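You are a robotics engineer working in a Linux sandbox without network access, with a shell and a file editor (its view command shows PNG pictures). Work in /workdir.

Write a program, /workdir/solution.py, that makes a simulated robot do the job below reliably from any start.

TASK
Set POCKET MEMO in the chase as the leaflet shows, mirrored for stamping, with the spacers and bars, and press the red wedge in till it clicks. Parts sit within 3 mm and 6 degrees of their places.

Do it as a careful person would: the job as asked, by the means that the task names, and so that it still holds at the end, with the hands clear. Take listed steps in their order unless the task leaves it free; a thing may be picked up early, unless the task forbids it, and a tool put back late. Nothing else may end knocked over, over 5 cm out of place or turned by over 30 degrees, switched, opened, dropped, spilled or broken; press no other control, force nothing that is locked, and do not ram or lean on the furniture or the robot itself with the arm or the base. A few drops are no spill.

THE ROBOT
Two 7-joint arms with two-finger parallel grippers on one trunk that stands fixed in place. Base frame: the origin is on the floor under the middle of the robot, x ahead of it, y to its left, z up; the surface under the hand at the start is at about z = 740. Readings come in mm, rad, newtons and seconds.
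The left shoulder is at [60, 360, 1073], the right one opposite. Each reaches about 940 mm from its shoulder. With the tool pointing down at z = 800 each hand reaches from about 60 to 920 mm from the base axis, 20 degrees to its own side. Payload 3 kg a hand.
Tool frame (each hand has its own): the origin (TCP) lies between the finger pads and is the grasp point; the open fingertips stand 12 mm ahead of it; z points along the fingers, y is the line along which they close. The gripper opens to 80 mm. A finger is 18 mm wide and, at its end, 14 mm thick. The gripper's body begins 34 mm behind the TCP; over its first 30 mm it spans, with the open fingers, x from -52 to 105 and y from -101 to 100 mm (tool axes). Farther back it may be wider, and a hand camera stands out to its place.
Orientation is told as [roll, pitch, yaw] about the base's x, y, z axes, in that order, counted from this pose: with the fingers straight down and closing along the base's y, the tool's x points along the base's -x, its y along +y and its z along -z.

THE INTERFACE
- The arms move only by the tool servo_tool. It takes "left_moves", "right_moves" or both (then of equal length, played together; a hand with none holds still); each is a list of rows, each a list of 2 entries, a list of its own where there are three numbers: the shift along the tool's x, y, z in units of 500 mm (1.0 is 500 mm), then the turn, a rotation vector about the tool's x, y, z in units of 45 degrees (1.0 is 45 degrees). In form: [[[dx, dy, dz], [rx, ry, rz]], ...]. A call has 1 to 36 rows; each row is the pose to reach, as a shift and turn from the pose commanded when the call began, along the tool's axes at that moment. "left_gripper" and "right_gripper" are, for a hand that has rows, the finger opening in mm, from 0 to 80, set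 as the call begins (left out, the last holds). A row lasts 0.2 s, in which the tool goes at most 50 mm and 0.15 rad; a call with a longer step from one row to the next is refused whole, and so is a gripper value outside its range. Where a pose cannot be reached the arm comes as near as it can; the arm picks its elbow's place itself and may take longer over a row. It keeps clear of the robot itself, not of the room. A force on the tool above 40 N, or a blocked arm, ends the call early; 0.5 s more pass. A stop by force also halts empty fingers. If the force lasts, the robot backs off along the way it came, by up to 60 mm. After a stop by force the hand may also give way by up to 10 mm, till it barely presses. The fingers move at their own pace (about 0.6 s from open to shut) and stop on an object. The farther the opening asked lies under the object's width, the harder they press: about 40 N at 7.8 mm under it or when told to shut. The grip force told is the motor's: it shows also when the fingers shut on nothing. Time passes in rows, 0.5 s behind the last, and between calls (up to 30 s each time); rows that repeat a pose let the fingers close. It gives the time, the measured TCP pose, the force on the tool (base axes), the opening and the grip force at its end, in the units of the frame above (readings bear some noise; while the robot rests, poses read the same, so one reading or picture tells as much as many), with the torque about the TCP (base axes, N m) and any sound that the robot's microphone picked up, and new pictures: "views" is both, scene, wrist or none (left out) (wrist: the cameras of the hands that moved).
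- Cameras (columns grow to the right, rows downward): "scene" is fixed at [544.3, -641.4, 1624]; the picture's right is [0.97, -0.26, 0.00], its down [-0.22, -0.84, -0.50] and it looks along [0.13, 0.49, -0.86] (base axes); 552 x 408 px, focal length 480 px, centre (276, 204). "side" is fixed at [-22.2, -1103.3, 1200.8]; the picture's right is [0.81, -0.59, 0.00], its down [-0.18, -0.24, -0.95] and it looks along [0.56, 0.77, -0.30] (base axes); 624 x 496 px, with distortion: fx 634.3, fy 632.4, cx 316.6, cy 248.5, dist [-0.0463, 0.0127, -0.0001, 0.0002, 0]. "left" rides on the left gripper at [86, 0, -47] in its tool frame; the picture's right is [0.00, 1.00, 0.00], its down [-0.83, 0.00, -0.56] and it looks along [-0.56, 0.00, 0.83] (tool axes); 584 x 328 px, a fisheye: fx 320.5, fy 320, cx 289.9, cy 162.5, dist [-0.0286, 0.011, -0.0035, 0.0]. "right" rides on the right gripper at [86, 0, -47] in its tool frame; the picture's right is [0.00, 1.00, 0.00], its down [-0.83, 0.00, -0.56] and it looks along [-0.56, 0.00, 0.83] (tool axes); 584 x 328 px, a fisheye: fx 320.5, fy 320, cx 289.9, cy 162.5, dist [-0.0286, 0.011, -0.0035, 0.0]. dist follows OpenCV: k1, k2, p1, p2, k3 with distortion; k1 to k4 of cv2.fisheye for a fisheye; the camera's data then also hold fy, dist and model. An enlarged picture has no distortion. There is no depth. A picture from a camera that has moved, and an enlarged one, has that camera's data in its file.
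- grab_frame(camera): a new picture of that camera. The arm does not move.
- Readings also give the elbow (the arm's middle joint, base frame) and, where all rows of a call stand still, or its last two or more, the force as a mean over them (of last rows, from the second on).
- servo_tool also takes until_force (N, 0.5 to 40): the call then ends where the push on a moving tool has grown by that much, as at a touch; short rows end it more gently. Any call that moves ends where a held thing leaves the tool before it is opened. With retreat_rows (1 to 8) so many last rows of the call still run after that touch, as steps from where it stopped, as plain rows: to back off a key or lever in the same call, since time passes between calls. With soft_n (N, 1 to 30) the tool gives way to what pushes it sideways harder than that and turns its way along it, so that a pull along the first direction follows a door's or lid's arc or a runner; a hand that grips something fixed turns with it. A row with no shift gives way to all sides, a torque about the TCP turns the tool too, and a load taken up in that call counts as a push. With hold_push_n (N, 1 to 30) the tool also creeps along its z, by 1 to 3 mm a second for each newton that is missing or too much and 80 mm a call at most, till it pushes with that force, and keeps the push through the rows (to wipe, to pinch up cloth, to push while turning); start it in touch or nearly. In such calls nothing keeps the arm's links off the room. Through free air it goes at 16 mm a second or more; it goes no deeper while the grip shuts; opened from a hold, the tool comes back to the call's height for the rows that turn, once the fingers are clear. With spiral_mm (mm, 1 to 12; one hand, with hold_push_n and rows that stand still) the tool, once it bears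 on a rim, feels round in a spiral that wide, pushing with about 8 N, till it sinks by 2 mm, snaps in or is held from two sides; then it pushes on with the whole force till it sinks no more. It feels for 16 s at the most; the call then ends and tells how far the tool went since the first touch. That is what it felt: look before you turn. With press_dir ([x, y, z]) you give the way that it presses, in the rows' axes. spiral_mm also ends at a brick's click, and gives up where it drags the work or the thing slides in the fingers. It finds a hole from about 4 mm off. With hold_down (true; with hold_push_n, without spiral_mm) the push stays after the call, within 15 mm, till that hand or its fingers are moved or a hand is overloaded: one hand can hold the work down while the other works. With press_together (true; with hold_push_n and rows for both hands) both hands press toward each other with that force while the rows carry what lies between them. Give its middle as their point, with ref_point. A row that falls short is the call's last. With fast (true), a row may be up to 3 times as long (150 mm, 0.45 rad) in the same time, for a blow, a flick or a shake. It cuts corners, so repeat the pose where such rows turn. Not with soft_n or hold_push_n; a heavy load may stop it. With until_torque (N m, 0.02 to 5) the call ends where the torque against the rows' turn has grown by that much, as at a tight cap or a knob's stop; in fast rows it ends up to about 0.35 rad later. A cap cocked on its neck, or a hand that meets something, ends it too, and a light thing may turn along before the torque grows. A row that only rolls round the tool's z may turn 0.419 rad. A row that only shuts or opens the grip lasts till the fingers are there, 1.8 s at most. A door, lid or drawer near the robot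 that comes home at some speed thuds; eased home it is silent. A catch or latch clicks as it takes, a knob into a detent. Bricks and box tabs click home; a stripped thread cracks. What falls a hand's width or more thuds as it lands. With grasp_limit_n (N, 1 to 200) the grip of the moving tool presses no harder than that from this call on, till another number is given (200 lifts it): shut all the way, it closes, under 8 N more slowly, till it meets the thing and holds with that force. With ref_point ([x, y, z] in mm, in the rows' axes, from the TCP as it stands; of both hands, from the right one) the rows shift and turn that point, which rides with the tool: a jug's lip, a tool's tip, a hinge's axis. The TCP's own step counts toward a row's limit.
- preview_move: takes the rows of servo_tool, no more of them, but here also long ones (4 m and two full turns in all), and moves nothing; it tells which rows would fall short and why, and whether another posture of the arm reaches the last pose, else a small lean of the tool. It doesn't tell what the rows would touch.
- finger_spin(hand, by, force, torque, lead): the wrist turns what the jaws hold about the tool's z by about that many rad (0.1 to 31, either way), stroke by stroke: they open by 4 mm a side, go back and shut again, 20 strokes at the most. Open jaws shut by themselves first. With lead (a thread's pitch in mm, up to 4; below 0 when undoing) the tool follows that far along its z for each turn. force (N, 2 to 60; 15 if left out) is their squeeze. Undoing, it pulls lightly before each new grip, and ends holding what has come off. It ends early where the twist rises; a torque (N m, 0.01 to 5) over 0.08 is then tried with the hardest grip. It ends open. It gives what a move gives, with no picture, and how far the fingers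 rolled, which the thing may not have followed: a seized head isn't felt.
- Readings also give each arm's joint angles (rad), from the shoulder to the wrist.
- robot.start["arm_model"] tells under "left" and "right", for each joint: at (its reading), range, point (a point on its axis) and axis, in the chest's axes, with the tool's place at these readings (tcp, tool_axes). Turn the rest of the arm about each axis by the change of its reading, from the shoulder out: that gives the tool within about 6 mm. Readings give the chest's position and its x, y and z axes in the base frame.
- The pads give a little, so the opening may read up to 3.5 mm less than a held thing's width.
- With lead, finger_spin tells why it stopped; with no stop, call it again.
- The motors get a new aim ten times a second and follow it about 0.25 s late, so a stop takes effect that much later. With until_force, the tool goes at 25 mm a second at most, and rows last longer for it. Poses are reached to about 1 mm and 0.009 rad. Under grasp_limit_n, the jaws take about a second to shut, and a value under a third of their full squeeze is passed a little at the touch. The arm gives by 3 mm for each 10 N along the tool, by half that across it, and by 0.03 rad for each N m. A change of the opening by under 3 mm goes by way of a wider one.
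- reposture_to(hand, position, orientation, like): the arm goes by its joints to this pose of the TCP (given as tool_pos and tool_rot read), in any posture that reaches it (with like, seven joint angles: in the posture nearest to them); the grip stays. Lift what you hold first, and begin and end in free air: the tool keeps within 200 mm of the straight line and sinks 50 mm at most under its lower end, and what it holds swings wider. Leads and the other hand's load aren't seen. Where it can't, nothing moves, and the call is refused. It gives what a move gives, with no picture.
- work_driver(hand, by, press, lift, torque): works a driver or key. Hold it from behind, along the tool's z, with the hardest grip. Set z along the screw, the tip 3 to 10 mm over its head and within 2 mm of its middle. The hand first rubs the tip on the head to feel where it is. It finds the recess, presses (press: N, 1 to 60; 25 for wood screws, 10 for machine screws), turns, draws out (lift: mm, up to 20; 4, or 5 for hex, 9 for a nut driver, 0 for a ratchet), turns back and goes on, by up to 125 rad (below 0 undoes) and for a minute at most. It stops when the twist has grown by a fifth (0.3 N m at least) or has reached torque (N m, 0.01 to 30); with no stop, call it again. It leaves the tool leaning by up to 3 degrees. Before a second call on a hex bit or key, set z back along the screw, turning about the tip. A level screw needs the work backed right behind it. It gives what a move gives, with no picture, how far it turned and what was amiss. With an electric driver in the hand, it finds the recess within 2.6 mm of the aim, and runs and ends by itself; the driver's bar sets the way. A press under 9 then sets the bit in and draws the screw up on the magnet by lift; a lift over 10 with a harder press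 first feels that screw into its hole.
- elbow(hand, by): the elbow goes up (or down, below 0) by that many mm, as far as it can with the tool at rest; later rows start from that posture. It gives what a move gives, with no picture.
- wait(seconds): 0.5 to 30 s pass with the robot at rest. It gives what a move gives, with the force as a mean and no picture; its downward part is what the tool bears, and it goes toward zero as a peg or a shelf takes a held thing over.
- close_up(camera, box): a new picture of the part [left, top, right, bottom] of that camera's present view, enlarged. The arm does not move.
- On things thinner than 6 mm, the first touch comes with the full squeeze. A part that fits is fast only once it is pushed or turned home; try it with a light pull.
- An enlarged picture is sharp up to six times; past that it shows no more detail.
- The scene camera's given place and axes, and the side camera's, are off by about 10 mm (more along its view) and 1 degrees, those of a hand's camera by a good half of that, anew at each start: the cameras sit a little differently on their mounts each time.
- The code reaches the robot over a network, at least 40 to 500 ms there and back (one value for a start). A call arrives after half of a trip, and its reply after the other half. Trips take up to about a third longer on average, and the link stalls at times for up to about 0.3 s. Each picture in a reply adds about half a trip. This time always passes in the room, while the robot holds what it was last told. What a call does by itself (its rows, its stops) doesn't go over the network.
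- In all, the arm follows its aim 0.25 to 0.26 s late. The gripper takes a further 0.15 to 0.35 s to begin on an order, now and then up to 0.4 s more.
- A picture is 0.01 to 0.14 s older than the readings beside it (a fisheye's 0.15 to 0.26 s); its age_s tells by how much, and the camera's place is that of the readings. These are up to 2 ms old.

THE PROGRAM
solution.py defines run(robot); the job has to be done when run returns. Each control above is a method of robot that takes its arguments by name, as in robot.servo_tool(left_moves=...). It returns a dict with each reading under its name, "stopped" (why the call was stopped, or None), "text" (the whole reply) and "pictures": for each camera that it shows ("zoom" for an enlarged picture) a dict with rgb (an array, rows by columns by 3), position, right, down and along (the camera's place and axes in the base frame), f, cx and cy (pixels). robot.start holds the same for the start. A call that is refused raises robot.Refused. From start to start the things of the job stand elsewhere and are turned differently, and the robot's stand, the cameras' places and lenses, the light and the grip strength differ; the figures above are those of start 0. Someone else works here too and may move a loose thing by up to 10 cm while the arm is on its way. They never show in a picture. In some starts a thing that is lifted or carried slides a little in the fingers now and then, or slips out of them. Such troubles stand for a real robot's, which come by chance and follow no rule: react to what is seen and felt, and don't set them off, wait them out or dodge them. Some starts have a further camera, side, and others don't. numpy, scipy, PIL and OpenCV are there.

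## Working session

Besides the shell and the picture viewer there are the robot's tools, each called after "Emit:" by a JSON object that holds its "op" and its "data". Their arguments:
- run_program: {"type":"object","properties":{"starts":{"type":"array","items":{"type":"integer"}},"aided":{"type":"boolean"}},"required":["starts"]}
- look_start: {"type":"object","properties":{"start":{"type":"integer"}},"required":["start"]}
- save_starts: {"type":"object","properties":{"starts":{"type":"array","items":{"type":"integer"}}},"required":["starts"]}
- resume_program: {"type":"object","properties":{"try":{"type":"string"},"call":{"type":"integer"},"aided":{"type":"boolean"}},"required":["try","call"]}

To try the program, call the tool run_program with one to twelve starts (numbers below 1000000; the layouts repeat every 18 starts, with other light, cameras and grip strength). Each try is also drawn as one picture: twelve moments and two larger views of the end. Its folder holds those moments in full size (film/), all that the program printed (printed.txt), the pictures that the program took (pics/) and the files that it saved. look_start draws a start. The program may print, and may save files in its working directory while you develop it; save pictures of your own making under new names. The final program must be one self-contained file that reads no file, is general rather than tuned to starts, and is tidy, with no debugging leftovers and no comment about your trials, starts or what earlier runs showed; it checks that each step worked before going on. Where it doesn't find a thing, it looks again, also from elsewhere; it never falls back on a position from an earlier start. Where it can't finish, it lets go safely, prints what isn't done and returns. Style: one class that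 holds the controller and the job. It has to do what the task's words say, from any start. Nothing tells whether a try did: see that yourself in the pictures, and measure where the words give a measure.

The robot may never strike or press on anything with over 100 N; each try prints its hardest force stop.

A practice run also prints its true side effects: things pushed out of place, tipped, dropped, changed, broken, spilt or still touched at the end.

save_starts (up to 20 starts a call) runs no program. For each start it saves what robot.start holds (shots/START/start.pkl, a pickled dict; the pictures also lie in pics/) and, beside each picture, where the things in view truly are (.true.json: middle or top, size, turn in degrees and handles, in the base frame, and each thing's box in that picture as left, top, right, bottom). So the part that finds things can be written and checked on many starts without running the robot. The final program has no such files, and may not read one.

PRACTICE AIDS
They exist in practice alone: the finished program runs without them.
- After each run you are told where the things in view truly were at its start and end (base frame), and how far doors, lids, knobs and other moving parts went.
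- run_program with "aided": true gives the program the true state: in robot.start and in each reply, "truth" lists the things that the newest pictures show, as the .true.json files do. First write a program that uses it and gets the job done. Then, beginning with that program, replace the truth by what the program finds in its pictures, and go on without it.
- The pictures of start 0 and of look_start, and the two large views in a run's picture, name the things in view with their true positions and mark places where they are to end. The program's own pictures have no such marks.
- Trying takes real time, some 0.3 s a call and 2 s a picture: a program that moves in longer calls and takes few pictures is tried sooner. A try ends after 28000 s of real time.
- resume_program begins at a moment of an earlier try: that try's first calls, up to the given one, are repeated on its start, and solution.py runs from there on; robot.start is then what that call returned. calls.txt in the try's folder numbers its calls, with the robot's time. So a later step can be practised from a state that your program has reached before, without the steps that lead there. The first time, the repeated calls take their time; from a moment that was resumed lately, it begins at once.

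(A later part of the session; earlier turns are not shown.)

```bash
cd /workdir && cat src/b_job.py | sed -n 480,930p
```

```text
        return next(filter(None, (self.study(kind, pose) for _, _, pose in guesses)), None)

    def locate(self, kind):
        """Finds the part that fell, or else any loose one of that kind."""
        for attempt in range(3):
            views = self.overview(np.multiply(attempt - 1, (-40, 50))) if attempt else []
            if self.fall is None:
                if views:
                    self.take_stock(views)
                for _ in range(4):
                    choices = [part for part in self.parts if part.kind == kind and part.score > 0.45 - 0.1 * attempt]
                    part = choices and self.examine(max(choices, key=lambda part: part.score))
                    if part:
                        return part
            elif not views:
                views = [self.glance(self.fall[:3, 3], but=kind)]
            part = self.hunt(kind, views)
            if part:
                return part
        raise RuntimeError(f"the {kind} is nowhere to be seen")

    def refit_chase(self, arm):
        solids = self.forme() + self.loose_solids()
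        if arm.held:
            solids.append((self.tool(arm) @ arm.held.pose, np.add(SIZE[arm.held.kind], 3)))
        view = self.picture(arm, self.chase[:3, 3], 95)
        fits = [fit([view], "chase", self.chase, solids, reach, turn * DEG, slack=FLAT)
                for reach, turn in ((2, 1.5), (12, 8))]
        found = max(fits, key=lambda found: found.strength)
        if found.share < ENOUGH:
            raise LookupError("the chase is not where it was")
        self.chase = frame((*found.pose[:2, 3], self.chase[2, 3]), heading(found.pose[:, 0]))
        return view

    # ------------------------------------------------------------ choosing grips

    def grasp(self, arm, kind, pose, grip, solids):
        """A way to take a part that lies at pose with that grip, or None."""
        tool = pose @ grip
        if not (self.reaches(arm, tool) and self.reaches(arm, self.lifted(tool))):
            return None
        sweep = abs(inv(grip)[1, 3])
        width = abs(grip[:3, 1]) @ SIZE[kind] + 2 * sweep
        for gap in (14, 8, 4):
            rooms = (self.room(arm, [tool, nudged(tool, 15 * UP)], opening, solids).min()
                     for opening in np.arange(width + gap, width - 2 * sweep, -20))
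            if width + gap <= 80 and all(room > (1.5 if gap > 4 else 0) for room in rooms):
                cost = 14 - gap + 3 * arm.resting + norm(tool[:3, 3] - arm.shoulder) / 50
                return SimpleNamespace(arm=arm, pose=pose, grip=grip, width=width, opening=width + gap, cost=cost,
                                       spot=None)
        return None

    def direct_grasp(self, slot, pose, solids):
        """The best grasp with which a part can go straight to its slot, or None."""
        grasps = [self.grasp(arm, slot.kind, like, grip, solids)
                  for arm, grip, like in product(self.arms, setting_grips(slot), likenesses(slot.kind, pose))
                  if like[2, 2] > 0.99 and self.reaches(arm, self.chase @ slot.pose @ grip, 6)]
        return min(filter(None, grasps), key=lambda grasp: grasp.cost, default=None)

    def free_spots(self, part):
        """Clear places on the table between the arms."""
        grid = np.array(list(product(np.arange(-230, 120, 20), np.arange(-400, 401, 20), [0]))) + (
            self.chase[0, 3], 0, self.table + 5)
        room = clearance(grid, self.fixtures() + self.loose_solids(part)) - max(SIZE[part.kind]) / 2
        merit = np.minimum(room, 45) - 0.08 * norm(grid[:, :2] - (520, 0), axis=1)
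        hits = [(merit[i], None, frame(grid[i])) for i in np.argsort(-merit)[:150]
                if room[i] > 15 and self.support(grid[i]) == self.table]
        return [(*pose[:2, 3], self.table) for _, _, pose in distinct(hits, 70)[:6]]

    def shifting_grasp(self, slot, pose, solids, spots, carries):
        """A grasp, with a free spot to leave the part at, that gets it to its slot in so many carries, or None."""
        @lru_cache(None)
        def leads_on(rest, index):
            return self.shifting_grasp(slot, places[index] @ rested(slot.kind, RESTINGS[rest]), solids, spots[:2],
                                       carries - 1)

        if carries == 1:
            return self.direct_grasp(slot, pose, solids)
        places = [frame(spot, yaw * DEG) for spot in spots for yaw in sorted(range(-180, 180, 30), key=abs)]
        best, tried = None, 0
        for (cost, grip), arm in product(shifting_grips(slot.kind, pose), self.arms):
            if tried > 40 or (best and cost + 16 > best.cost):
                break
            hold = inv(squared(inv(grip)))
            ways = list(ways_down(slot.kind, hold, carries - 2))
            grasp = ways and self.grasp(arm, slot.kind, pose, grip, solids)
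            if not grasp or (best and grasp.cost + cost >= best.cost):
                continue
            tried += 1
            for (rest, lean), (index, place) in product(ways, enumerate(places)):
                down = self.grasp(arm, slot.kind, nudged(place @ lean, UP), hold, solids)
                if down and down.opening > down.width + 10 and leads_on(rest, index):
                    grasp.spot = place @ lean, place @ rested(slot.kind, RESTINGS[rest])
                    best, grasp.cost = grasp, grasp.cost + cost
                    break
        return best

    # ------------------------------------------------------------ taking and leaving parts

    def take(self, part, grasp):
        arm, pose = grasp.arm, grasp.pose
        self.travel(arm, self.lifted(pose @ grasp.grip), grasp.opening)
        view = self.picture(arm, pose[:3, 3], max(SIZE[part.kind]) / 2 + 16)
        found = fit([view], part.kind, pose, self.fixtures() + self.loose_solids(part), 3, slack=FLAT)
        if found.share < ENOUGH:
            raise LookupError(f"the {part.kind} has moved")
        tool = found.pose @ grasp.grip
        self.trim(arm, nudged(tool, 16 * UP))
        if not self.move(arm, tool, step=3, until_force=6, settle=2):
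            tips = apply(self.tool(arm), [(0, side * (grasp.opening / 2 + 9), TIP) for side in (-1, 1)])
            self.snags += [(frame(tip - 10 * UP), (12, 12, 20)) for tip in tips]
            raise LookupError(f"something is in the way of the fingers at the {part.kind}")
        self.move(arm, opening=0, step=1, settle=6)
        self.parts, self.fall, self.snags = [other for other in self.parts if other is not part], None, []
        hold = squared(inv(self.tool(arm)) @ found.pose)
        arm.held = SimpleNamespace(kind=part.kind, pose=hold, width=abs(hold[1, :3]) @ SIZE[part.kind],
                                   origin=self.tool(arm) @ hold)
        if grasp.spot:  # a part taken askew may stay so, held by two of its edges
            askew = abs(grasp.grip[:3, 1]) @ SIZE[part.kind]
            arm.held.width = max(arm.held.width, min(self.reading(arm, "gripper_width"), askew))
        self.check_grip(arm)

    def check_grip(self, arm):
        if not -4 < self.reading(arm, "gripper_width") - arm.held.width < 1.5:
            raise LookupError(f"the {arm.held.kind} is not in the fingers as it should be")

    def view_held(self, arm):
        """Checks that the part is still between the fingers, and measures how a short one sits there."""
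        held = arm.held
        length = max(SIZE[held.kind])
        self.check_grip(arm)
        view = self.picture(arm, (self.tool(arm) @ held.pose)[:3, 3], length / 2 + 15)
        found = fit([view], held.kind, view.tool @ held.pose, reach=3, turn=6 * DEG,
                    axes=view.tool[:3, [2, 0, 1]], slack=(0.3, 0.004))
        if found.share < ENOUGH * (1 if length < 30 else 0.8):
            raise LookupError(f"the {held.kind} has slid in the fingers")
        if length < 30:
            # One view tells little about distance, so the part is mostly taken to have kept its place along the pads.
            seen = inv(view.tool) @ found.pose
            sight = seen[:3, 3] - arm.mount[:3, 3]
            held.pose = nudged(seen, sight * 0.8 * (held.pose - seen)[0, 3] / sight[0])

    def put_down(self, arm, leaning, standing):
        held = arm.held
        tool = leaning @ inv(held.pose)
        self.travel(arm, self.lifted(tool))
        self.move(arm, nudged(tool, 10 * UP), step=10, until_force=6)
        self.move(arm, nudged(tool, -2 * UP), step=1.2, until_force=5)
        self.move(arm, opening=held.width + 14, step=1, settle=5)
        arm.held = None
        if likenesses(held.kind, leaning)[0][2, 2] > 0.98:
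            self.parts.append(SimpleNamespace(kind=held.kind, pose=standing, score=1.1))
        else:
            self.fall = standing
        clear = arm.aim @ frame((0, 0, -15))
        self.move(arm, clear, self.lifted(clear, extent(held.kind, standing)[2] + 48), step=10)

    # ------------------------------------------------------------ setting

    def open_slots(self):
        return [slot for slot in self.slots if slot.filled is None]

    def holding(self, arm, slot, offset):
        """The pose of the tool that gives the held part that offset from its slot."""
        return self.chase @ slot.pose @ offset @ inv(arm.held.pose)

    def offset(self, slot, pose):
        """A pose of a part, relative to its slot."""
        offsets = likenesses(slot.kind, inv(self.chase @ slot.pose) @ pose)
        return max(offsets, key=np.trace)

    def ease(self, arm, slot, *offsets, force=4):
        """Guides the held part along a way that ought to be free but for its very end."""
        if not self.move(arm, *(self.holding(arm, slot, offset) for offset in offsets), step=2.5, until_force=force):
            missing = (offsets[-1] - self.offset(slot, self.tool(arm) @ arm.held.pose))[:3, 3]
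            if norm(missing) > 3:
                raise LookupError(f"the {slot.kind} met something on its way into the chase")
            arm.held.pose = arm.held.pose @ frame((missing[2] - 0.5) * UP)

    def feel(self, arm, slot, contact, way):
        """Moves the held part one way until it touches, as it should at contact, and learns from that how it sits."""
        way = np.array(way, float)
        for force in (2.8, 2.5):  # an early stop may be noise, so it is tried once more
            if self.move(arm, self.holding(arm, slot, nudged(contact, 4.5 * way)), step=0.7, until_force=force):
                raise LookupError(f"the {slot.kind} found nothing to rest against")
            missing = (contact - self.offset(slot, self.tool(arm) @ arm.held.pose))[:3, 3] @ way
            if missing < 1.2:
                break
        if abs(missing) > 3.5:
            raise LookupError(f"the {slot.kind} came to rest too early")
        arm.held.pose = arm.held.pose @ frame(missing * way)

    def fingertips(self, arm, slot):
        """Where in the chase the fingertips would be with the held part in its slot."""
        points = finger_points(arm.held.width)
        return apply(slot.pose @ inv(arm.held.pose), points[points[:, 2] == TIP])

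    def release(self, arm, slot, short=0.0):
        """Lets go of the part so far short of its slot, and gives it."""
        self.move(arm, opening=arm.held.width + 6, step=1, settle=5)
        arm.held = None
        self.move(arm, self.lifted(arm.aim, FLOOR_HEIGHT + 28 + TIP), step=4)
        return SimpleNamespace(kind=slot.kind, pose=self.chase @ slot.pose @ frame((0, -short, 0)))

    def set_sort(self, arm, slot):
        """Slides a type or spacer up to its neighbour; the last of a line follows the left wall into its gap.

        Behind the wide bar the fingers have no room to open, so the part is left short of it.
        """
        short = SWING if slot.behind > WALL_HEIGHT else 0
        z = max(1.3, slot.behind + 1.5 - self.fingertips(arm, slot)[:, 2].min())
        beside = slot.pose[0, 3] + SIZE[slot.kind][0] / 2 - self.fingertips(arm, slot)[:, 0].max()
        x, y = (0.55 * (beside - 1.05), -23.7) if slot.last else (-6, -max(3.5, short))
        self.trim(arm, self.holding(arm, slot, frame((x, y, 27))))
        self.ease(arm, slot, frame((x, y, z)))
        if slot.last:
            self.feel(arm, slot, frame((-1.05, y, z)), (-1, 0, 0))
            self.trim(arm, self.holding(arm, slot, frame((-1.05, y, z))), step=1.5)
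            way = (-2, y), (-2, -18), (-0.6, -12), (-0.6, -short - 2)
            self.ease(arm, slot, *(frame((*point, z)) for point in way), force=8)
        else:
            self.feel(arm, slot, frame((0, y, z)), (1, 0, 0))
        self.trim(arm, self.holding(arm, slot, frame((-0.6 if slot.last else 0.3, -short, z))), step=1.5)
        return self.release(arm, slot, short)

    def push(self, arm, slot, part, way):
        """Pushes a part home, along its line or toward the tab, with the outside of the fingers."""
        way, size = np.array(way, float), np.array(SIZE[slot.kind])
        start = self.offset(slot, part.pose)[:3, 3] * (1, 1, 0)
        home = start * (1 - abs(way))
        broadside = size[0] > 60 and way[1] > 0
        if broadside:  # a bar, with the lower corners of both fingers
            lean = 25 * DEG * (slot.kind == "narrow bar")
            tool = hand_pose((0, 0, 9.5 if lean else 4), np.pi / 2, lean) @ frame((PAD_HALF_WIDTH, 0, -TIP))
        else:
            beside = (0, -FINGER_THICKNESS) if way[1] else (-PAD_HALF_WIDTH * way[0], size[1] / 2 - 16)
            tool = hand_pose((*beside, 14 + TIP), (arm.side - 1) * np.pi / 2)

        def at(offset):
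            return self.chase @ slot.pose @ frame(offset - size * (way + UP) / 2) @ tool

        self.travel(arm, self.lifted(at(start - 3.5 * way), 50), 40 * broadside)
        if not self.move(arm, at(start - 3.5 * way), step=3, until_force=5):
            raise LookupError(f"there is no room for the fingers beside the {slot.kind}")
        for _ in range(2):  # an early stop may be noise, so it is tried once more
            self.move(arm, at(home + 2 * way), step=1, until_force=3.5)
            missing = (at(home) - self.tool(arm))[:3, 3] @ self.chase[:3, :3] @ way
            if missing < 1.2:
                break
        clear = nudged(arm.aim, -3 * self.chase[:3, :3] @ way)
        self.move(arm, clear, clear, self.lifted(clear, 50), step=5)
        part.pose = self.chase @ slot.pose @ frame(home - max(missing - 0.5, 0) * way)

    def tilt_in(self, arm, slot, y, z, short):
        """Dips one end of a bar, leans it on its wall and lowers the other end past the opposite wall."""
        way = np.sign(arm.held.pose[0, 0])
        length, _, height = SIZE[slot.kind]

        def at(x, low, high, short=0):
            corner = np.array([way * length / 2, 0, -height / 2])
            slope = np.arcsin((high - low) / length)
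            return frame(corner + (way * x, y - short, low), pitch=way * slope) @ frame(-corner)

        self.trim(arm, self.holding(arm, slot, at(-5, 27, 36, short)))
        self.ease(arm, slot, at(-5, 5, 14.5, short), at(-5, 5, 14.5))
        self.feel(arm, slot, at(-0.1, 5, 14.5), (way, 0, 0))
        self.trim(arm, self.holding(arm, slot, at(-0.1, 5, 14.5)), step=1.5)
        self.ease(arm, slot, at(0.6, 5, 12), at(0.6, 5, max(z, 9)), at(-z / 20, 1.5, z))
        self.trim(arm, self.holding(arm, slot, at(-z / 20, 1.5, z)), step=1.5)
        return self.release(arm, slot, -y)

    def set_wide_bar(self, arm, slot):
        """Lays the bar across the middle of the open part of the chase, where the fingers have room."""
        return self.tilt_in(arm, slot, -22, 1.5, 0)

    def set_narrow_bar(self, arm, slot):
        return self.tilt_in(arm, slot, -0.5, SIZE["spacer"][2] + 0.8 - self.fingertips(arm, slot)[:, 2].min(), 7)

    def set_wedge(self, arm, slot):
        """Leans the wedge on the narrow bar just over the wall, and lowers it along the bar."""
        z = max(1.5, slot.behind + 1.3 - self.fingertips(arm, slot)[:, 2].min())
        self.trim(arm, self.holding(arm, slot, frame((0, -7.5, 27))))
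        self.ease(arm, slot, frame((0, -7.5, WALL_HEIGHT + 4)))
        self.feel(arm, slot, frame((0, -7.5, WALL_HEIGHT)), -UP)
        self.trim(arm, self.holding(arm, slot, frame((0, -7.5, 12.4))), step=1.5)
        self.feel(arm, slot, frame((0, 0, 12.4)), (0, 1, 0))
        self.move(arm, self.holding(arm, slot, frame((0, 3, 12.4))), step=1)
        self.ease(arm, slot, frame((0, 3, 8)), frame((0, -0.3, 6)), frame((0, -0.3, z)), force=10)
        return self.release(arm, slot)

    def look_into_chase(self, arm):
        self.travel(arm, self.viewpoint(arm, self.chase[:3, 3], 175, self.angles(arm, arm.aim)[0], 14 * DEG), 80)
        return self.refit_chase(arm)

    def fit_in_chase(self, view, kind, pose):
        """Fits a part at or short of a pose; in doubt, it lies where it is expected."""
        fits = [fit([view], kind, pose @ frame((0, -short, 0)), self.fixtures(), reach, turn * DEG, slack=FLAT)
                for short, reach, turn in ((0, 0.8, 1), (0, 2.5, 6), (6, 9, 6))]
        return max(fits, key=lambda found: found.strength + 0.1 * (found is fits[0] and found.share > 0.75))

    def check_slot(self, arm, slot, part):
        """Looks where a part lies that was left at its slot; gives a view of the whole chase."""
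        whole = self.look_into_chase(arm)
        view = self.picture(arm, part.pose[:3, 3], max(SIZE[slot.kind]) / 2 + 20)
        found = self.fit_in_chase(view, slot.kind, part.pose)
        if found.share < ENOUGH:
            raise LookupError(f"the {slot.kind} is not where it was left")
        part.pose = found.pose
        return whole

    def at_slot(self, slot, part, left=2.0, right=2.0, short=2.0, high=2.0):
        """Whether a part lies in its slot, or no more than that beside, short of or above it."""
        offset = self.offset(slot, part.pose)
        x, y, z = offset[:3, 3]
        turn = Rotation.from_matrix(offset[:3, :3]).magnitude()
        return -left < x < right and -short < y < 2.5 and z < high and turn < max(10, 3 + short) * DEG

    def within_push(self, slot, part):
        """Whether pushing will get a part into its slot; a bar may rest with one end on the wall."""
        if "bar" in slot.kind:
            return self.at_slot(slot, part, left=14, right=14, short=25, high=8)
        return self.at_slot(slot, part, left=2 if slot.last else 9, short=13)

    def seat(self, arm, slot, part):
        """Pushes a part that lies short of its slot home, and checks that it is there."""
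        self.parts, self.fall = [other for other in self.parts if other is not part], part.pose
        beside = self.offset(slot, part.pose)[0, 3]
        if abs(beside) > 2:
            self.push(arm, slot, part, (-np.sign(beside), 0, 0))
        if not self.at_slot(slot, part):
            self.push(arm, slot, part, (0, 1, 0))
        view = self.check_slot(arm, slot, part)
        if not slot.last and self.at_slot(slot, part, left=9) and self.offset(slot, part.pose)[0, 3] < -0.8:
            self.push(arm, slot, part, (1, 0, 0))
            view = self.check_slot(arm, slot, part)
        if not self.at_slot(slot, part):
            raise LookupError(f"the {slot.kind} does not sit in its place")
        slot.filled, self.fall = inv(self.chase) @ part.pose, None
        self.proofread(view)

    def proofread(self, view):
        """Looks over what has been set, but for the sunken wide bar; a part out of its place is loose again."""
        for slot in self.slots:
            if slot.filled is not None and slot.kind != "wide bar":
                filled, slot.filled = slot.filled, None
                found = self.fit_in_chase(view, slot.kind, self.chase @ filled)
                if found.sought and (found.strength < 0.27 or not self.at_slot(slot, found, 3, 3, 3.5)):
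                    self.fall = found.pose
                    raise LookupError(f"the {slot.kind} has left its place")
                slot.filled = filled

    def set_part(self, grasp, slot):
        arm = grasp.arm
        self.travel(arm, self.lifted(self.chase @ slot.pose @ grasp.grip, CARRY_HEIGHT + 8))
        self.view_held(arm)
        self.refit_chase(arm)
        setter = {"wide bar": self.set_wide_bar, "narrow bar": self.set_narrow_bar, "wedge": self.set_wedge}
        self.seat(arm, slot, setter.get(slot.kind, self.set_sort)(arm, slot))

    def bring(self, slot):
        """One carry of a part: into its slot, or to a spot from where it can be set."""
        part = self.locate(slot.kind)
        if self.within_push(slot, part):
            return self.seat(min(self.arms, key=lambda arm: arm.resting), slot, part)
        solids, spots = self.solids(but=part) + self.snags, self.free_spots(part)
        plans = (self.shifting_grasp(slot, part.pose, solids, spots, carries) for carries in (1, 2, 3, 4))
        grasp = next(filter(None, plans), None)
        if not grasp:
            self.snags, self.fall = [], part.pose
            self.parts = [other for other in self.parts if other is not part]
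            raise LookupError(f"the {slot.kind} cannot be gripped where it lies")
        self.take(part, grasp)
        if grasp.spot:
            self.put_down(grasp.arm, *grasp.spot)
        else:
            self.set_part(grasp, slot)

    def press_wedge(self, attempt):
        slot = self.slots[-1]
        top = self.chase @ slot.filled @ hand_pose((0, 0, SIZE["wedge"][2] / 2 + TIP), np.pi / 2)
        arm = min((arm for arm in self.arms if self.reaches(arm, top)), key=lambda arm: arm.resting)
        self.travel(arm, self.lifted(top), opening=0)
        self.move(arm, nudged(top, 12 * UP), step=12, settle=2)
        self.move(arm, nudged(top, -15 * UP), step=0.8, until_force=22 + 6 * attempt)
        self.clicked = any(sound in self.now["text"] for sound in ("click", "snap"))
        self.move(arm, self.lifted(arm.aim), step=10)

    def recover(self):
        """Lifts the hands clear, and lays what they still hold back where it came from."""
        for arm in self.arms:
            held, over_chase = arm.held, arm.held and self.in_chase((arm.aim @ arm.held.pose)[:3, 3])
            if held and self.reading(arm, "gripper_width") < 5:
                arm.held = None
                self.fall = frame((*(arm.aim @ held.pose)[:2, 3], self.table + 15))
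            if not arm.resting:
                self.move(arm, self.lifted(arm.aim), step=8, settle=1)
            if arm.held:
                self.put_down(arm, held.origin, held.origin)
                if over_chase and self.fall is None:
                    self.proofread(self.look_into_chase(arm))

    def persist(self, step, done, tries):
        """Repeats a step, clearing up after each setback, until it is done."""
        attempt = 0
        while not done():
            if attempt == tries:
                raise RuntimeError("a step failed again and again")
            try:
                if attempt:
                    self.recover()
                step(attempt)
            except (LookupError, self.robot.Refused) as setback:
                print(f"Trying again: {setback}.")
            attempt += 1

    def stand_clear(self, _):
        self.recover()
        for arm in self.arms:
            if not arm.resting:
                self.park(arm)

    def work(self):
        try:
            self.persist(self.get_bearings, lambda: self.parts, 3)
            for rest in reversed(range(len(self.slots))):
                self.persist(lambda _: self.bring(self.open_slots()[0]), lambda: len(self.open_slots()) == rest, 14)
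            self.persist(self.press_wedge, lambda: self.clicked, 3)
            self.proofread(self.look_into_chase(min(self.arms, key=lambda arm: arm.resting)))
            print("All is in place, and the wedge has clicked.")
        except (RuntimeError, LookupError, self.robot.Refused) as problem:
            missing = [slot.kind for slot in self.open_slots()]
            print(f"Stopped, as {problem}. Not set: {', '.join(missing) or 'nothing'}.",
                  "The wedge has clicked." if self.clicked else "The wedge is not locked.")
        try:
            self.persist(self.stand_clear, lambda: all(arm.resting for arm in self.arms), 3)
        except RuntimeError:
            print("The hands could not be drawn back.")


def run(robot):
    Typesetter(robot).work()
```

```bash
cd /workdir && sed -n 1,300p src/a_vision.py
```

```text
"""Sets POCKET MEMO in a type chase as the leaflet shows and locks it with the wedge.

Lengths are in mm, angles in rad, and poses are 4 x 4 matrices in the base frame.
A part's frame lies in the middle of its body: x along the line of type, y toward
the head of the letter, z up.  The chase's frame lies in the middle of its floor,
with y toward its tab.
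"""
from functools import lru_cache
from itertools import product
from types import SimpleNamespace

import cv2
import numpy as np
from numpy.linalg import inv, norm
from scipy import ndimage
from scipy.optimize import least_squares
from scipy.spatial.transform import Rotation

DEG = np.pi / 180
UP = np.array([0.0, 0.0, 1.0])

# The kit.  N and F are spare sorts, known only so that they are left alone.
SIZE = {
    "P": (15.0, 22, 22), "O": (18.8, 22, 22), "C": (16.6, 22, 22), "K": (17.7, 22, 22),
    "E": (14.0, 22, 22), "T": (15.8, 22, 22), "M": (21.2, 22, 22),
    "N": (19.6, 22, 22), "F": (13.0, 22, 22),
    "spacer": (11.4, 22, 17), "wide bar": (98, 16, 14), "narrow bar": (98, 10, 14),
    "wedge": (50, 14, 17),
}
RELIEF = 1.3
GLYPH = {  # outlines of the mirrored faces, with the metal to the left
    "P": ["6.3,8.5 -1.2,8.5 -3.7,7.8 -5.5,5.9 -6.3,3 -5.6,.3 -3.5,-1.8 -1.1,-2.4 3.5,-2.4"
          " 3.5,-8.5 6.3,-8.5",
          "3.5,5.7 3.5,.4 -1,.4 -2.8,1.3 -3.4,3 -2.8,4.8 -1,5.7"],
    "O": ["8.1,2.9 7.3,5.7 5.3,7.7 2.6,8.5 -2.6,8.5 -5.3,7.7 -7.3,5.7 -8.1,2.9 -8.1,-2.9"
          " -7.3,-5.7 -5.3,-7.7 -2.6,-8.5 2.6,-8.5 5.3,-7.7 7.3,-5.7 8.1,-2.9",
          "5.3,2.8 5.3,-2.8 4.4,-4.8 2.4,-5.7 -2.4,-5.7 -4.4,-4.8 -5.3,-2.8 -5.3,2.8"
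          " -4.4,4.8 -2.4,5.7 2.4,5.7 4.4,4.8"],
    "C": ["7.1,3.6 5.5,6.7 2,8.5 -2.4,8.5 -5.4,6.7 -7.2,3 -4.9,2.1 -3.5,4.7 -1.9,5.7 1.2,5.7"
          " 3.1,5 4.3,3.2 4.3,-3.2 3.1,-5 1.2,-5.7 -1.9,-5.7 -3.5,-4.7 -4.9,-2.1 -7.2,-3"
          " -5.4,-6.7 -2.4,-8.5 2,-8.5 5.5,-6.7 7.1,-3.6"],
    "K": ["7.6,8.5 4.8,8.5 4.8,.9 -4.4,8.5 -7.6,8.5 -7.6,7.5 -.1,1.2 -7.6,-7.5 -7.6,-8.5"
          " -4.8,-8.5 2.1,-.5 4.8,-2.8 4.8,-8.5 7.6,-8.5"],
    "E": ["5.8,8.5 -5.8,8.5 -5.8,5.7 3,5.7 3,1.4 -4.5,1.4 -4.5,-1.4 3,-1.4 3,-5.7 -5.8,-5.7"
          " -5.8,-8.5 5.8,-8.5"],
    "T": ["6.7,8.5 -6.7,8.5 -6.7,5.7 -1.4,5.7 -1.4,-8.5 1.4,-8.5 1.4,5.7 6.7,5.7"],
    "M": ["9.4,8.4 6.6,8.4 6.5,7.3 0,-1.1 -6.5,7.3 -6.6,8.4 -9.4,8.4 -9.4,-8.5 -6.6,-8.5"
          " -6.6,2.9 0,-5.8 6.6,2.9 6.6,-8.5 9.4,-8.5"],
    "N": ["8.6,8.4 5.8,8.4 5.8,7.6 -5.8,-3.7 -5.8,8.4 -8.6,8.4 -8.6,-8.4 -5.8,-8.4 -5.8,-7.6"
          " 5.8,3.7 5.8,-8.4 8.6,-8.4"],
    "F": ["5.3,8.5 -5.3,8.5 -5.3,5.7 2.5,5.7 2.5,1.4 -4.1,1.4 -4.1,-1.4 2.5,-1.4 2.5,-8.5"
          " 5.3,-8.5"],
}
INNER_WIDTH, INNER_DEPTH, WALL, WALL_HEIGHT, FLOOR_HEIGHT = 99.0, 85.0, 12.0, 11.0, 8.0
GALLEY_WIDTH, GALLEY_FLOOR, GALLEY_RIM = 190.0, 4.0, 9.0
LEAFLET_WIDTH, LEAFLET_LENGTH, LEAFLET_SLOPE = 420.0, 325.0, 55 * DEG

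# Weights on the logarithms of red, green and blue under which a material stands out.
BRIGHT, DARK, STEEL, RED, BRASS, GREY = (1, 0, 0), (-1, 0, 0), (0, 0, 1), (1, -1, 0), (1, 0, -1), (-1, 0, 1)
COLOURS = {"spacer": [STEEL, GREY], "narrow bar": [STEEL, GREY], "wide bar": [DARK], "wedge": [RED]}

# The leaflet's steps: the lines from the tab down, each from right to left.
LINES = [["P", "O", "C", "K", "E", "T"], ["wide bar"], ["spacer", "M", "E", "M", "O", "spacer"],
         ["narrow bar"], ["wedge"]]

# The robot.
TIP, PAD_HALF_WIDTH, FINGER_THICKNESS = 12.0, 9.0, 14.5
SWING = 9.0  # how far each finger may swing out as it lets go, whatever opening is asked
FINGERS_DOWN = np.diag([-1.0, 1.0, -1.0, 1.0])
WRIST_BACK, WRIST_ASIDE, ARM_LENGTH = 207.0, 88.0, 714.0
TABLE_GUESS = 740.0
CARRY_HEIGHT = 70.0

ENOUGH = 0.57  # the share of a thing's edges that must be found for it to count as seen
FLAT = (0.02, 0.0002)  # the slack of a fit for a thing that lies on a known surface


# ---------------------------------------------------------------- geometry

def frame(position=(0, 0, 0), yaw=0.0, pitch=0.0, roll=0.0):
    pose = np.eye(4)
    pose[:3, :3] = Rotation.from_euler("xyz", [roll, pitch, yaw]).as_matrix()
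    pose[:3, 3] = position
    return pose


MOUNT = frame((86, 0, -47), yaw=np.pi / 2, roll=-34.3 * DEG)  # the camera on its hand, as drawn
RESTINGS = [frame(pitch=pitch * DEG, roll=roll * DEG)  # a part on each of its faces
            for pitch, roll in ((0, 0), (90, 0), (0, 90), (-90, 0), (0, -90), (0, 180))]


def apply(pose, points):
    return np.asarray(points, float) @ pose[:3, :3].T + pose[:3, 3]


def nudged(pose, change):
    """The pose shifted by change[:3] and turned about its origin by change[3:], in base axes."""
    result = pose.copy()
    result[:3, 3] += change[:3]
    if len(change) > 3:
        result[:3, :3] = Rotation.from_rotvec(change[3:]).as_matrix() @ pose[:3, :3]
    return result


def heading(vector):
    return np.arctan2(vector[1], vector[0])


def wrap(angle, period=2 * np.pi):
    return (angle + period / 2) % period - period / 2


def hidden(points, eye, solids):
    """Which points a list of (pose, size) boxes hides from the eye."""
    result = np.zeros(len(points), bool)
    for pose, size in solids:
        start = apply(inv(pose), points)
        ray = apply(inv(pose), eye) - start
        ray = ray / norm(ray, axis=1, keepdims=True) + 1e-9
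        half = np.array(size) / 2 - 0.05
        one, other = (-half - start) / ray, (half - start) / ray
        enter, leave = np.minimum(one, other).max(1), np.maximum(one, other).min(1)
        result |= leave > np.maximum(enter, 1.0)
    return result


def clearance(points, solids):
    """The distance of each point from the nearest of the boxes, below zero inside one."""
    result = np.full(np.shape(points)[:-1], np.inf)
    for pose, size in solids:
        beyond = abs((points - pose[:3, 3]) @ pose[:3, :3]) - np.array(size) / 2
        distance = norm(np.maximum(beyond, 0), axis=-1) + np.minimum(beyond.max(-1), 0)
        result = np.minimum(result, distance)
    return result


def placed(pose, solids):
    return [(pose @ local, size) for local, size in solids]


def hand_pose(position, yaw=0.0, tilt=0.0, roll=0.0):
    """A pose of the tool.  A positive tilt lifts the camera's side of the hand."""
    return frame(position, yaw, tilt, roll) @ FINGERS_DOWN


def finger_points(opening):
    across = [(y, z) for y in (0, 7, FINGER_THICKNESS) for z in (TIP, 4, -5)] + [(21, -14), (27, -23)]
    return np.array([(x * PAD_HALF_WIDTH, side * (opening / 2 + y), z)
                     for x in (-1, 0, 1) for side in (-1, 1) for y, z in across])


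BODY_POINTS = np.array([*product((-22, 22), np.linspace(-101, 101, 9), [-35]),
                        *product((-33, 33), (-103, 0, 103), [-100]),
                        *product((-55, 80, 108), (-16, 16), (-40, -82))], float)
PAD_POINTS = np.array([*product(range(-8, 9, 2), [0], range(-5, 12, 2))], float)  # 4 square mm each


def finger_solids(opening):
    solids = []
    for side in (-1, 1):
        solids.append((frame((0, side * (opening / 2 + 8), 1.5)), (19.5, 15.2, 22.5)))
        solids.append((frame((0, side * (opening / 2 + 18), -21)), (23, 20, 32)))
    return solids


# ---------------------------------------------------------------- edge models

def edge_pieces(start, end, faces, polarity, length):
    """Cuts an edge into rows of (start, end, the normals of its two faces, polarity)."""
    start, end = np.array(start, float), np.array(end, float)
    count = max(1, round(norm(end - start) / length))
    inset = min(0.12, 1.5 / norm(end - start))
    cuts = start + np.linspace(inset, 1 - inset, count + 1)[:, None] * (end - start)
    return [(a, b, *faces, polarity) for a, b in zip(cuts, cuts[1:])]


def box_edges(width, depth, bottom, top, length, polarity=0, hollow=False):
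    corners = [(width / 2, depth / 2), (-width / 2, depth / 2), (-width / 2, -depth / 2), (width / 2, -depth / 2)]
    sides = np.array([(0, 1, 0), (-1, 0, 0), (0, -1, 0), (1, 0, 0)]) * (-1 if hollow else 1)
    rows = []
    for i in range(4):
        a, b = corners[i - 1], corners[i]
        rows += edge_pieces((*a, top), (*b, top), (UP, sides[i - 1]), polarity, length)
        if not hollow:
            rows += edge_pieces((*a, bottom), (*b, bottom), (-UP, sides[i - 1]), 0, length)
            rows += edge_pieces((*b, bottom), (*b, top), (sides[i - 1], sides[i]), 0, length)
    return rows


@lru_cache(None)
def model(kind):
    """The edges and the solid boxes of a part or of the chase, in its own frame."""
    if kind == "chase":
        width, depth = INNER_WIDTH + 2 * WALL, INNER_DEPTH + 2 * WALL
        rows = box_edges(width, depth, -FLOOR_HEIGHT, WALL_HEIGHT, 9)
        rows += box_edges(INNER_WIDTH, INNER_DEPTH, 0, WALL_HEIGHT, 9, hollow=True)
        solids = [(frame((0, 0, -FLOOR_HEIGHT / 2)), (width, depth, FLOOR_HEIGHT)),
                  (frame((0, depth / 2 + 7, -2)), (40, 14, 12))]
        for side in (-1, 1):
            solids.append((frame((side * (width - WALL) / 2, 0, WALL_HEIGHT / 2)), (WALL, depth, WALL_HEIGHT)))
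            solids.append((frame((0, side * (depth - WALL) / 2, WALL_HEIGHT / 2)), (width, WALL, WALL_HEIGHT)))
    else:
        width, depth, height = SIZE[kind]
        rows = box_edges(width, depth, -height / 2, height / 2, 3.5 + width / 30, -(kind in GLYPH))
        for outline in outlines(kind):
            points = [(x, y, height / 2 + RELIEF) for x, y in outline]
            for a, b in zip(points, points[1:] + points[:1]):
                if norm(np.subtract(a, b)) > 1.7:
                    rows += edge_pieces(a, b, (UP, UP), 1, 4)
        solids = [(frame(), SIZE[kind])]
    start, end, face, other, polarity = (np.array(column, float) for column in zip(*rows))
    return SimpleNamespace(start=start, end=end, faces=np.stack([face, other], 1), polarity=polarity,
                           solids=solids, radius=norm(start, axis=1).max())


@lru_cache(None)
def swaps(kind):
    """The turns that put a part on another face or the other way round, yet leave it much the same shape."""
    size, turns = np.array(SIZE[kind]), {}
    for turn in Rotation.create_group("O"):
        pose = nudged(frame(), (0, 0, 0, *turn.as_rotvec())).round()
        if abs(extent(kind, pose) - size).max() < 12:
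            turns.setdefault(tuple(pose.flat if kind in GLYPH else extent(kind, pose)), pose)
    return np.array(list(turns.values()))


def outlines(kind):
    return [np.array([point.split(",") for point in text.split()], float) for text in GLYPH.get(kind, [])]


# ---------------------------------------------------------------- fitting models to pictures

def project(view, points):
    local = apply(inv(view.camera), points)
    return view.centre + view.focal * local[..., :2] / np.maximum(local[..., 2:], 1.0)


def scan_edges(view, shape, pose, solids, reach):
    """The contrast across each visible edge of a model, up to reach mm to either side."""
    start, end = apply(pose, shape.start), apply(pose, shape.end)
    eye = view.camera[:3, 3]
    sight = eye - (start + end) / 2
    facing = np.einsum("nij,nj->ni", shape.faces @ pose[:3, :3].T, sight / norm(sight, axis=1, keepdims=True))
    a, b = project(view, start), project(view, end)
    limit = np.array(view.image.shape[1::-1]) - 4
    solids = solids + view.fingers + placed(pose, shape.solids)
    keep = (facing.max(1) > 0.08) & (norm(b - a, axis=1) > 1.5)
    keep &= (np.minimum(a, b) > 3).all(1) & (np.maximum(a, b) < limit).all(1)
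    keep &= ~hidden(start, eye, solids) & ~hidden(end, eye, solids)
    if keep.sum() < 6:
        return None
    a, along = a[keep], (b - a)[keep]
    normal = along[:, ::-1] * (1, -1) / norm(along, axis=1, keepdims=True)
    scale = view.focal / max(apply(inv(view.camera), pose[:3, 3])[2], 30)
    steps = int(2 * max(reach * scale, 2.5))
    offsets = np.arange(-steps, steps + 1) / 2
    grid = (a[:, None, None] + np.linspace(0, 1, 10)[:, None, None] * along[:, None, None]
            + offsets[:, None] * normal[:, None, None]).reshape(-1, len(offsets), 2).astype(np.float32)
    colours = cv2.remap(view.image, grid, None, cv2.INTER_LINEAR, borderMode=cv2.BORDER_REPLICATE)
    colours = colours.reshape(len(a), 10, -1, 3).mean(1)
    slope = 2 * np.gradient(colours, axis=1)
    contrast = norm(slope, axis=2) * (slope[..., 0] * shape.polarity[keep, None] >= 0)
    points = ((start + end) / 2)[keep]
    return SimpleNamespace(points=points, pixels=project(view, points), normal=normal, offsets=offsets,
                           colours=colours, contrast=contrast, scale=scale, outline=facing.min(1)[keep] < 0)


def nearest_edges(scan):
    """The offset in pixels of the likeliest edge in each scanned strip, and a weight for it."""
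    contrast, offsets = scan.contrast, scan.offsets
    strength = contrast / (contrast + 5)
    peak = (contrast[:, 1:-1] >= contrast[:, :-2]) & (contrast[:, 1:-1] > contrast[:, 2:])
    merit = peak * (strength * np.exp(-(offsets / offsets[-1]) ** 2))[:, 1:-1]
    rows, best = np.arange(len(contrast)), merit.argmax(1) + 1
    before, at, after = (contrast[rows, best + k] for k in (-1, 0, 1))
    between = np.clip((before - after) / np.minimum(before - 2 * at + after, -1e-6), -1, 1) / 4
    return offsets[best] + between, strength[rows, best] * (merit.max(1) > 0) * (at > 1.2)


def chase_outline(view, scan, pose):
    """Like nearest_edges, but coarse: where the table's colour gives way to the chase's grey."""
    inward = np.sign(((project(view, pose[:3, 3]) - scan.pixels) * scan.normal).sum(1))
    rise = ndimage.gaussian_filter1d(np.log(scan.colours + 12) @ GREY, 3, order=1) * inward[:, None]
    outer = (abs(apply(inv(pose), scan.points)[:, :2]) > (INNER_WIDTH / 2 + 5, INNER_DEPTH / 2 + 5)).any(1)
    return scan.offsets[rise.argmax(1)], 1.0 * (scan.outline & outer)


def edge_motion(view, scan, origin):
    """How far each scanned edge moves in the picture for a small shift and turn of its model."""
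    moves = [np.broadcast_to(axis, scan.points.shape) for axis in np.eye(3)]
    moves += [np.cross(axis, scan.points - origin) for axis in np.eye(3)]
    return np.stack([((project(view, scan.points + 1e-3 * move) - scan.pixels) * scan.normal).sum(1) * 1e3
                     for move in moves], 1)


def fit(views, kind, pose, solids=(), reach=4.0, turn=8 * DEG, axes=np.eye(3), slack=(0.7, 0.002)):
    """Lays a model's edges on those in the views; gives the pose and the share of edges found.

    The pose is searched along the first two axes and about the third.  Slack is how far
    (mm, rad) it may be expected to lie out of that plane.
```

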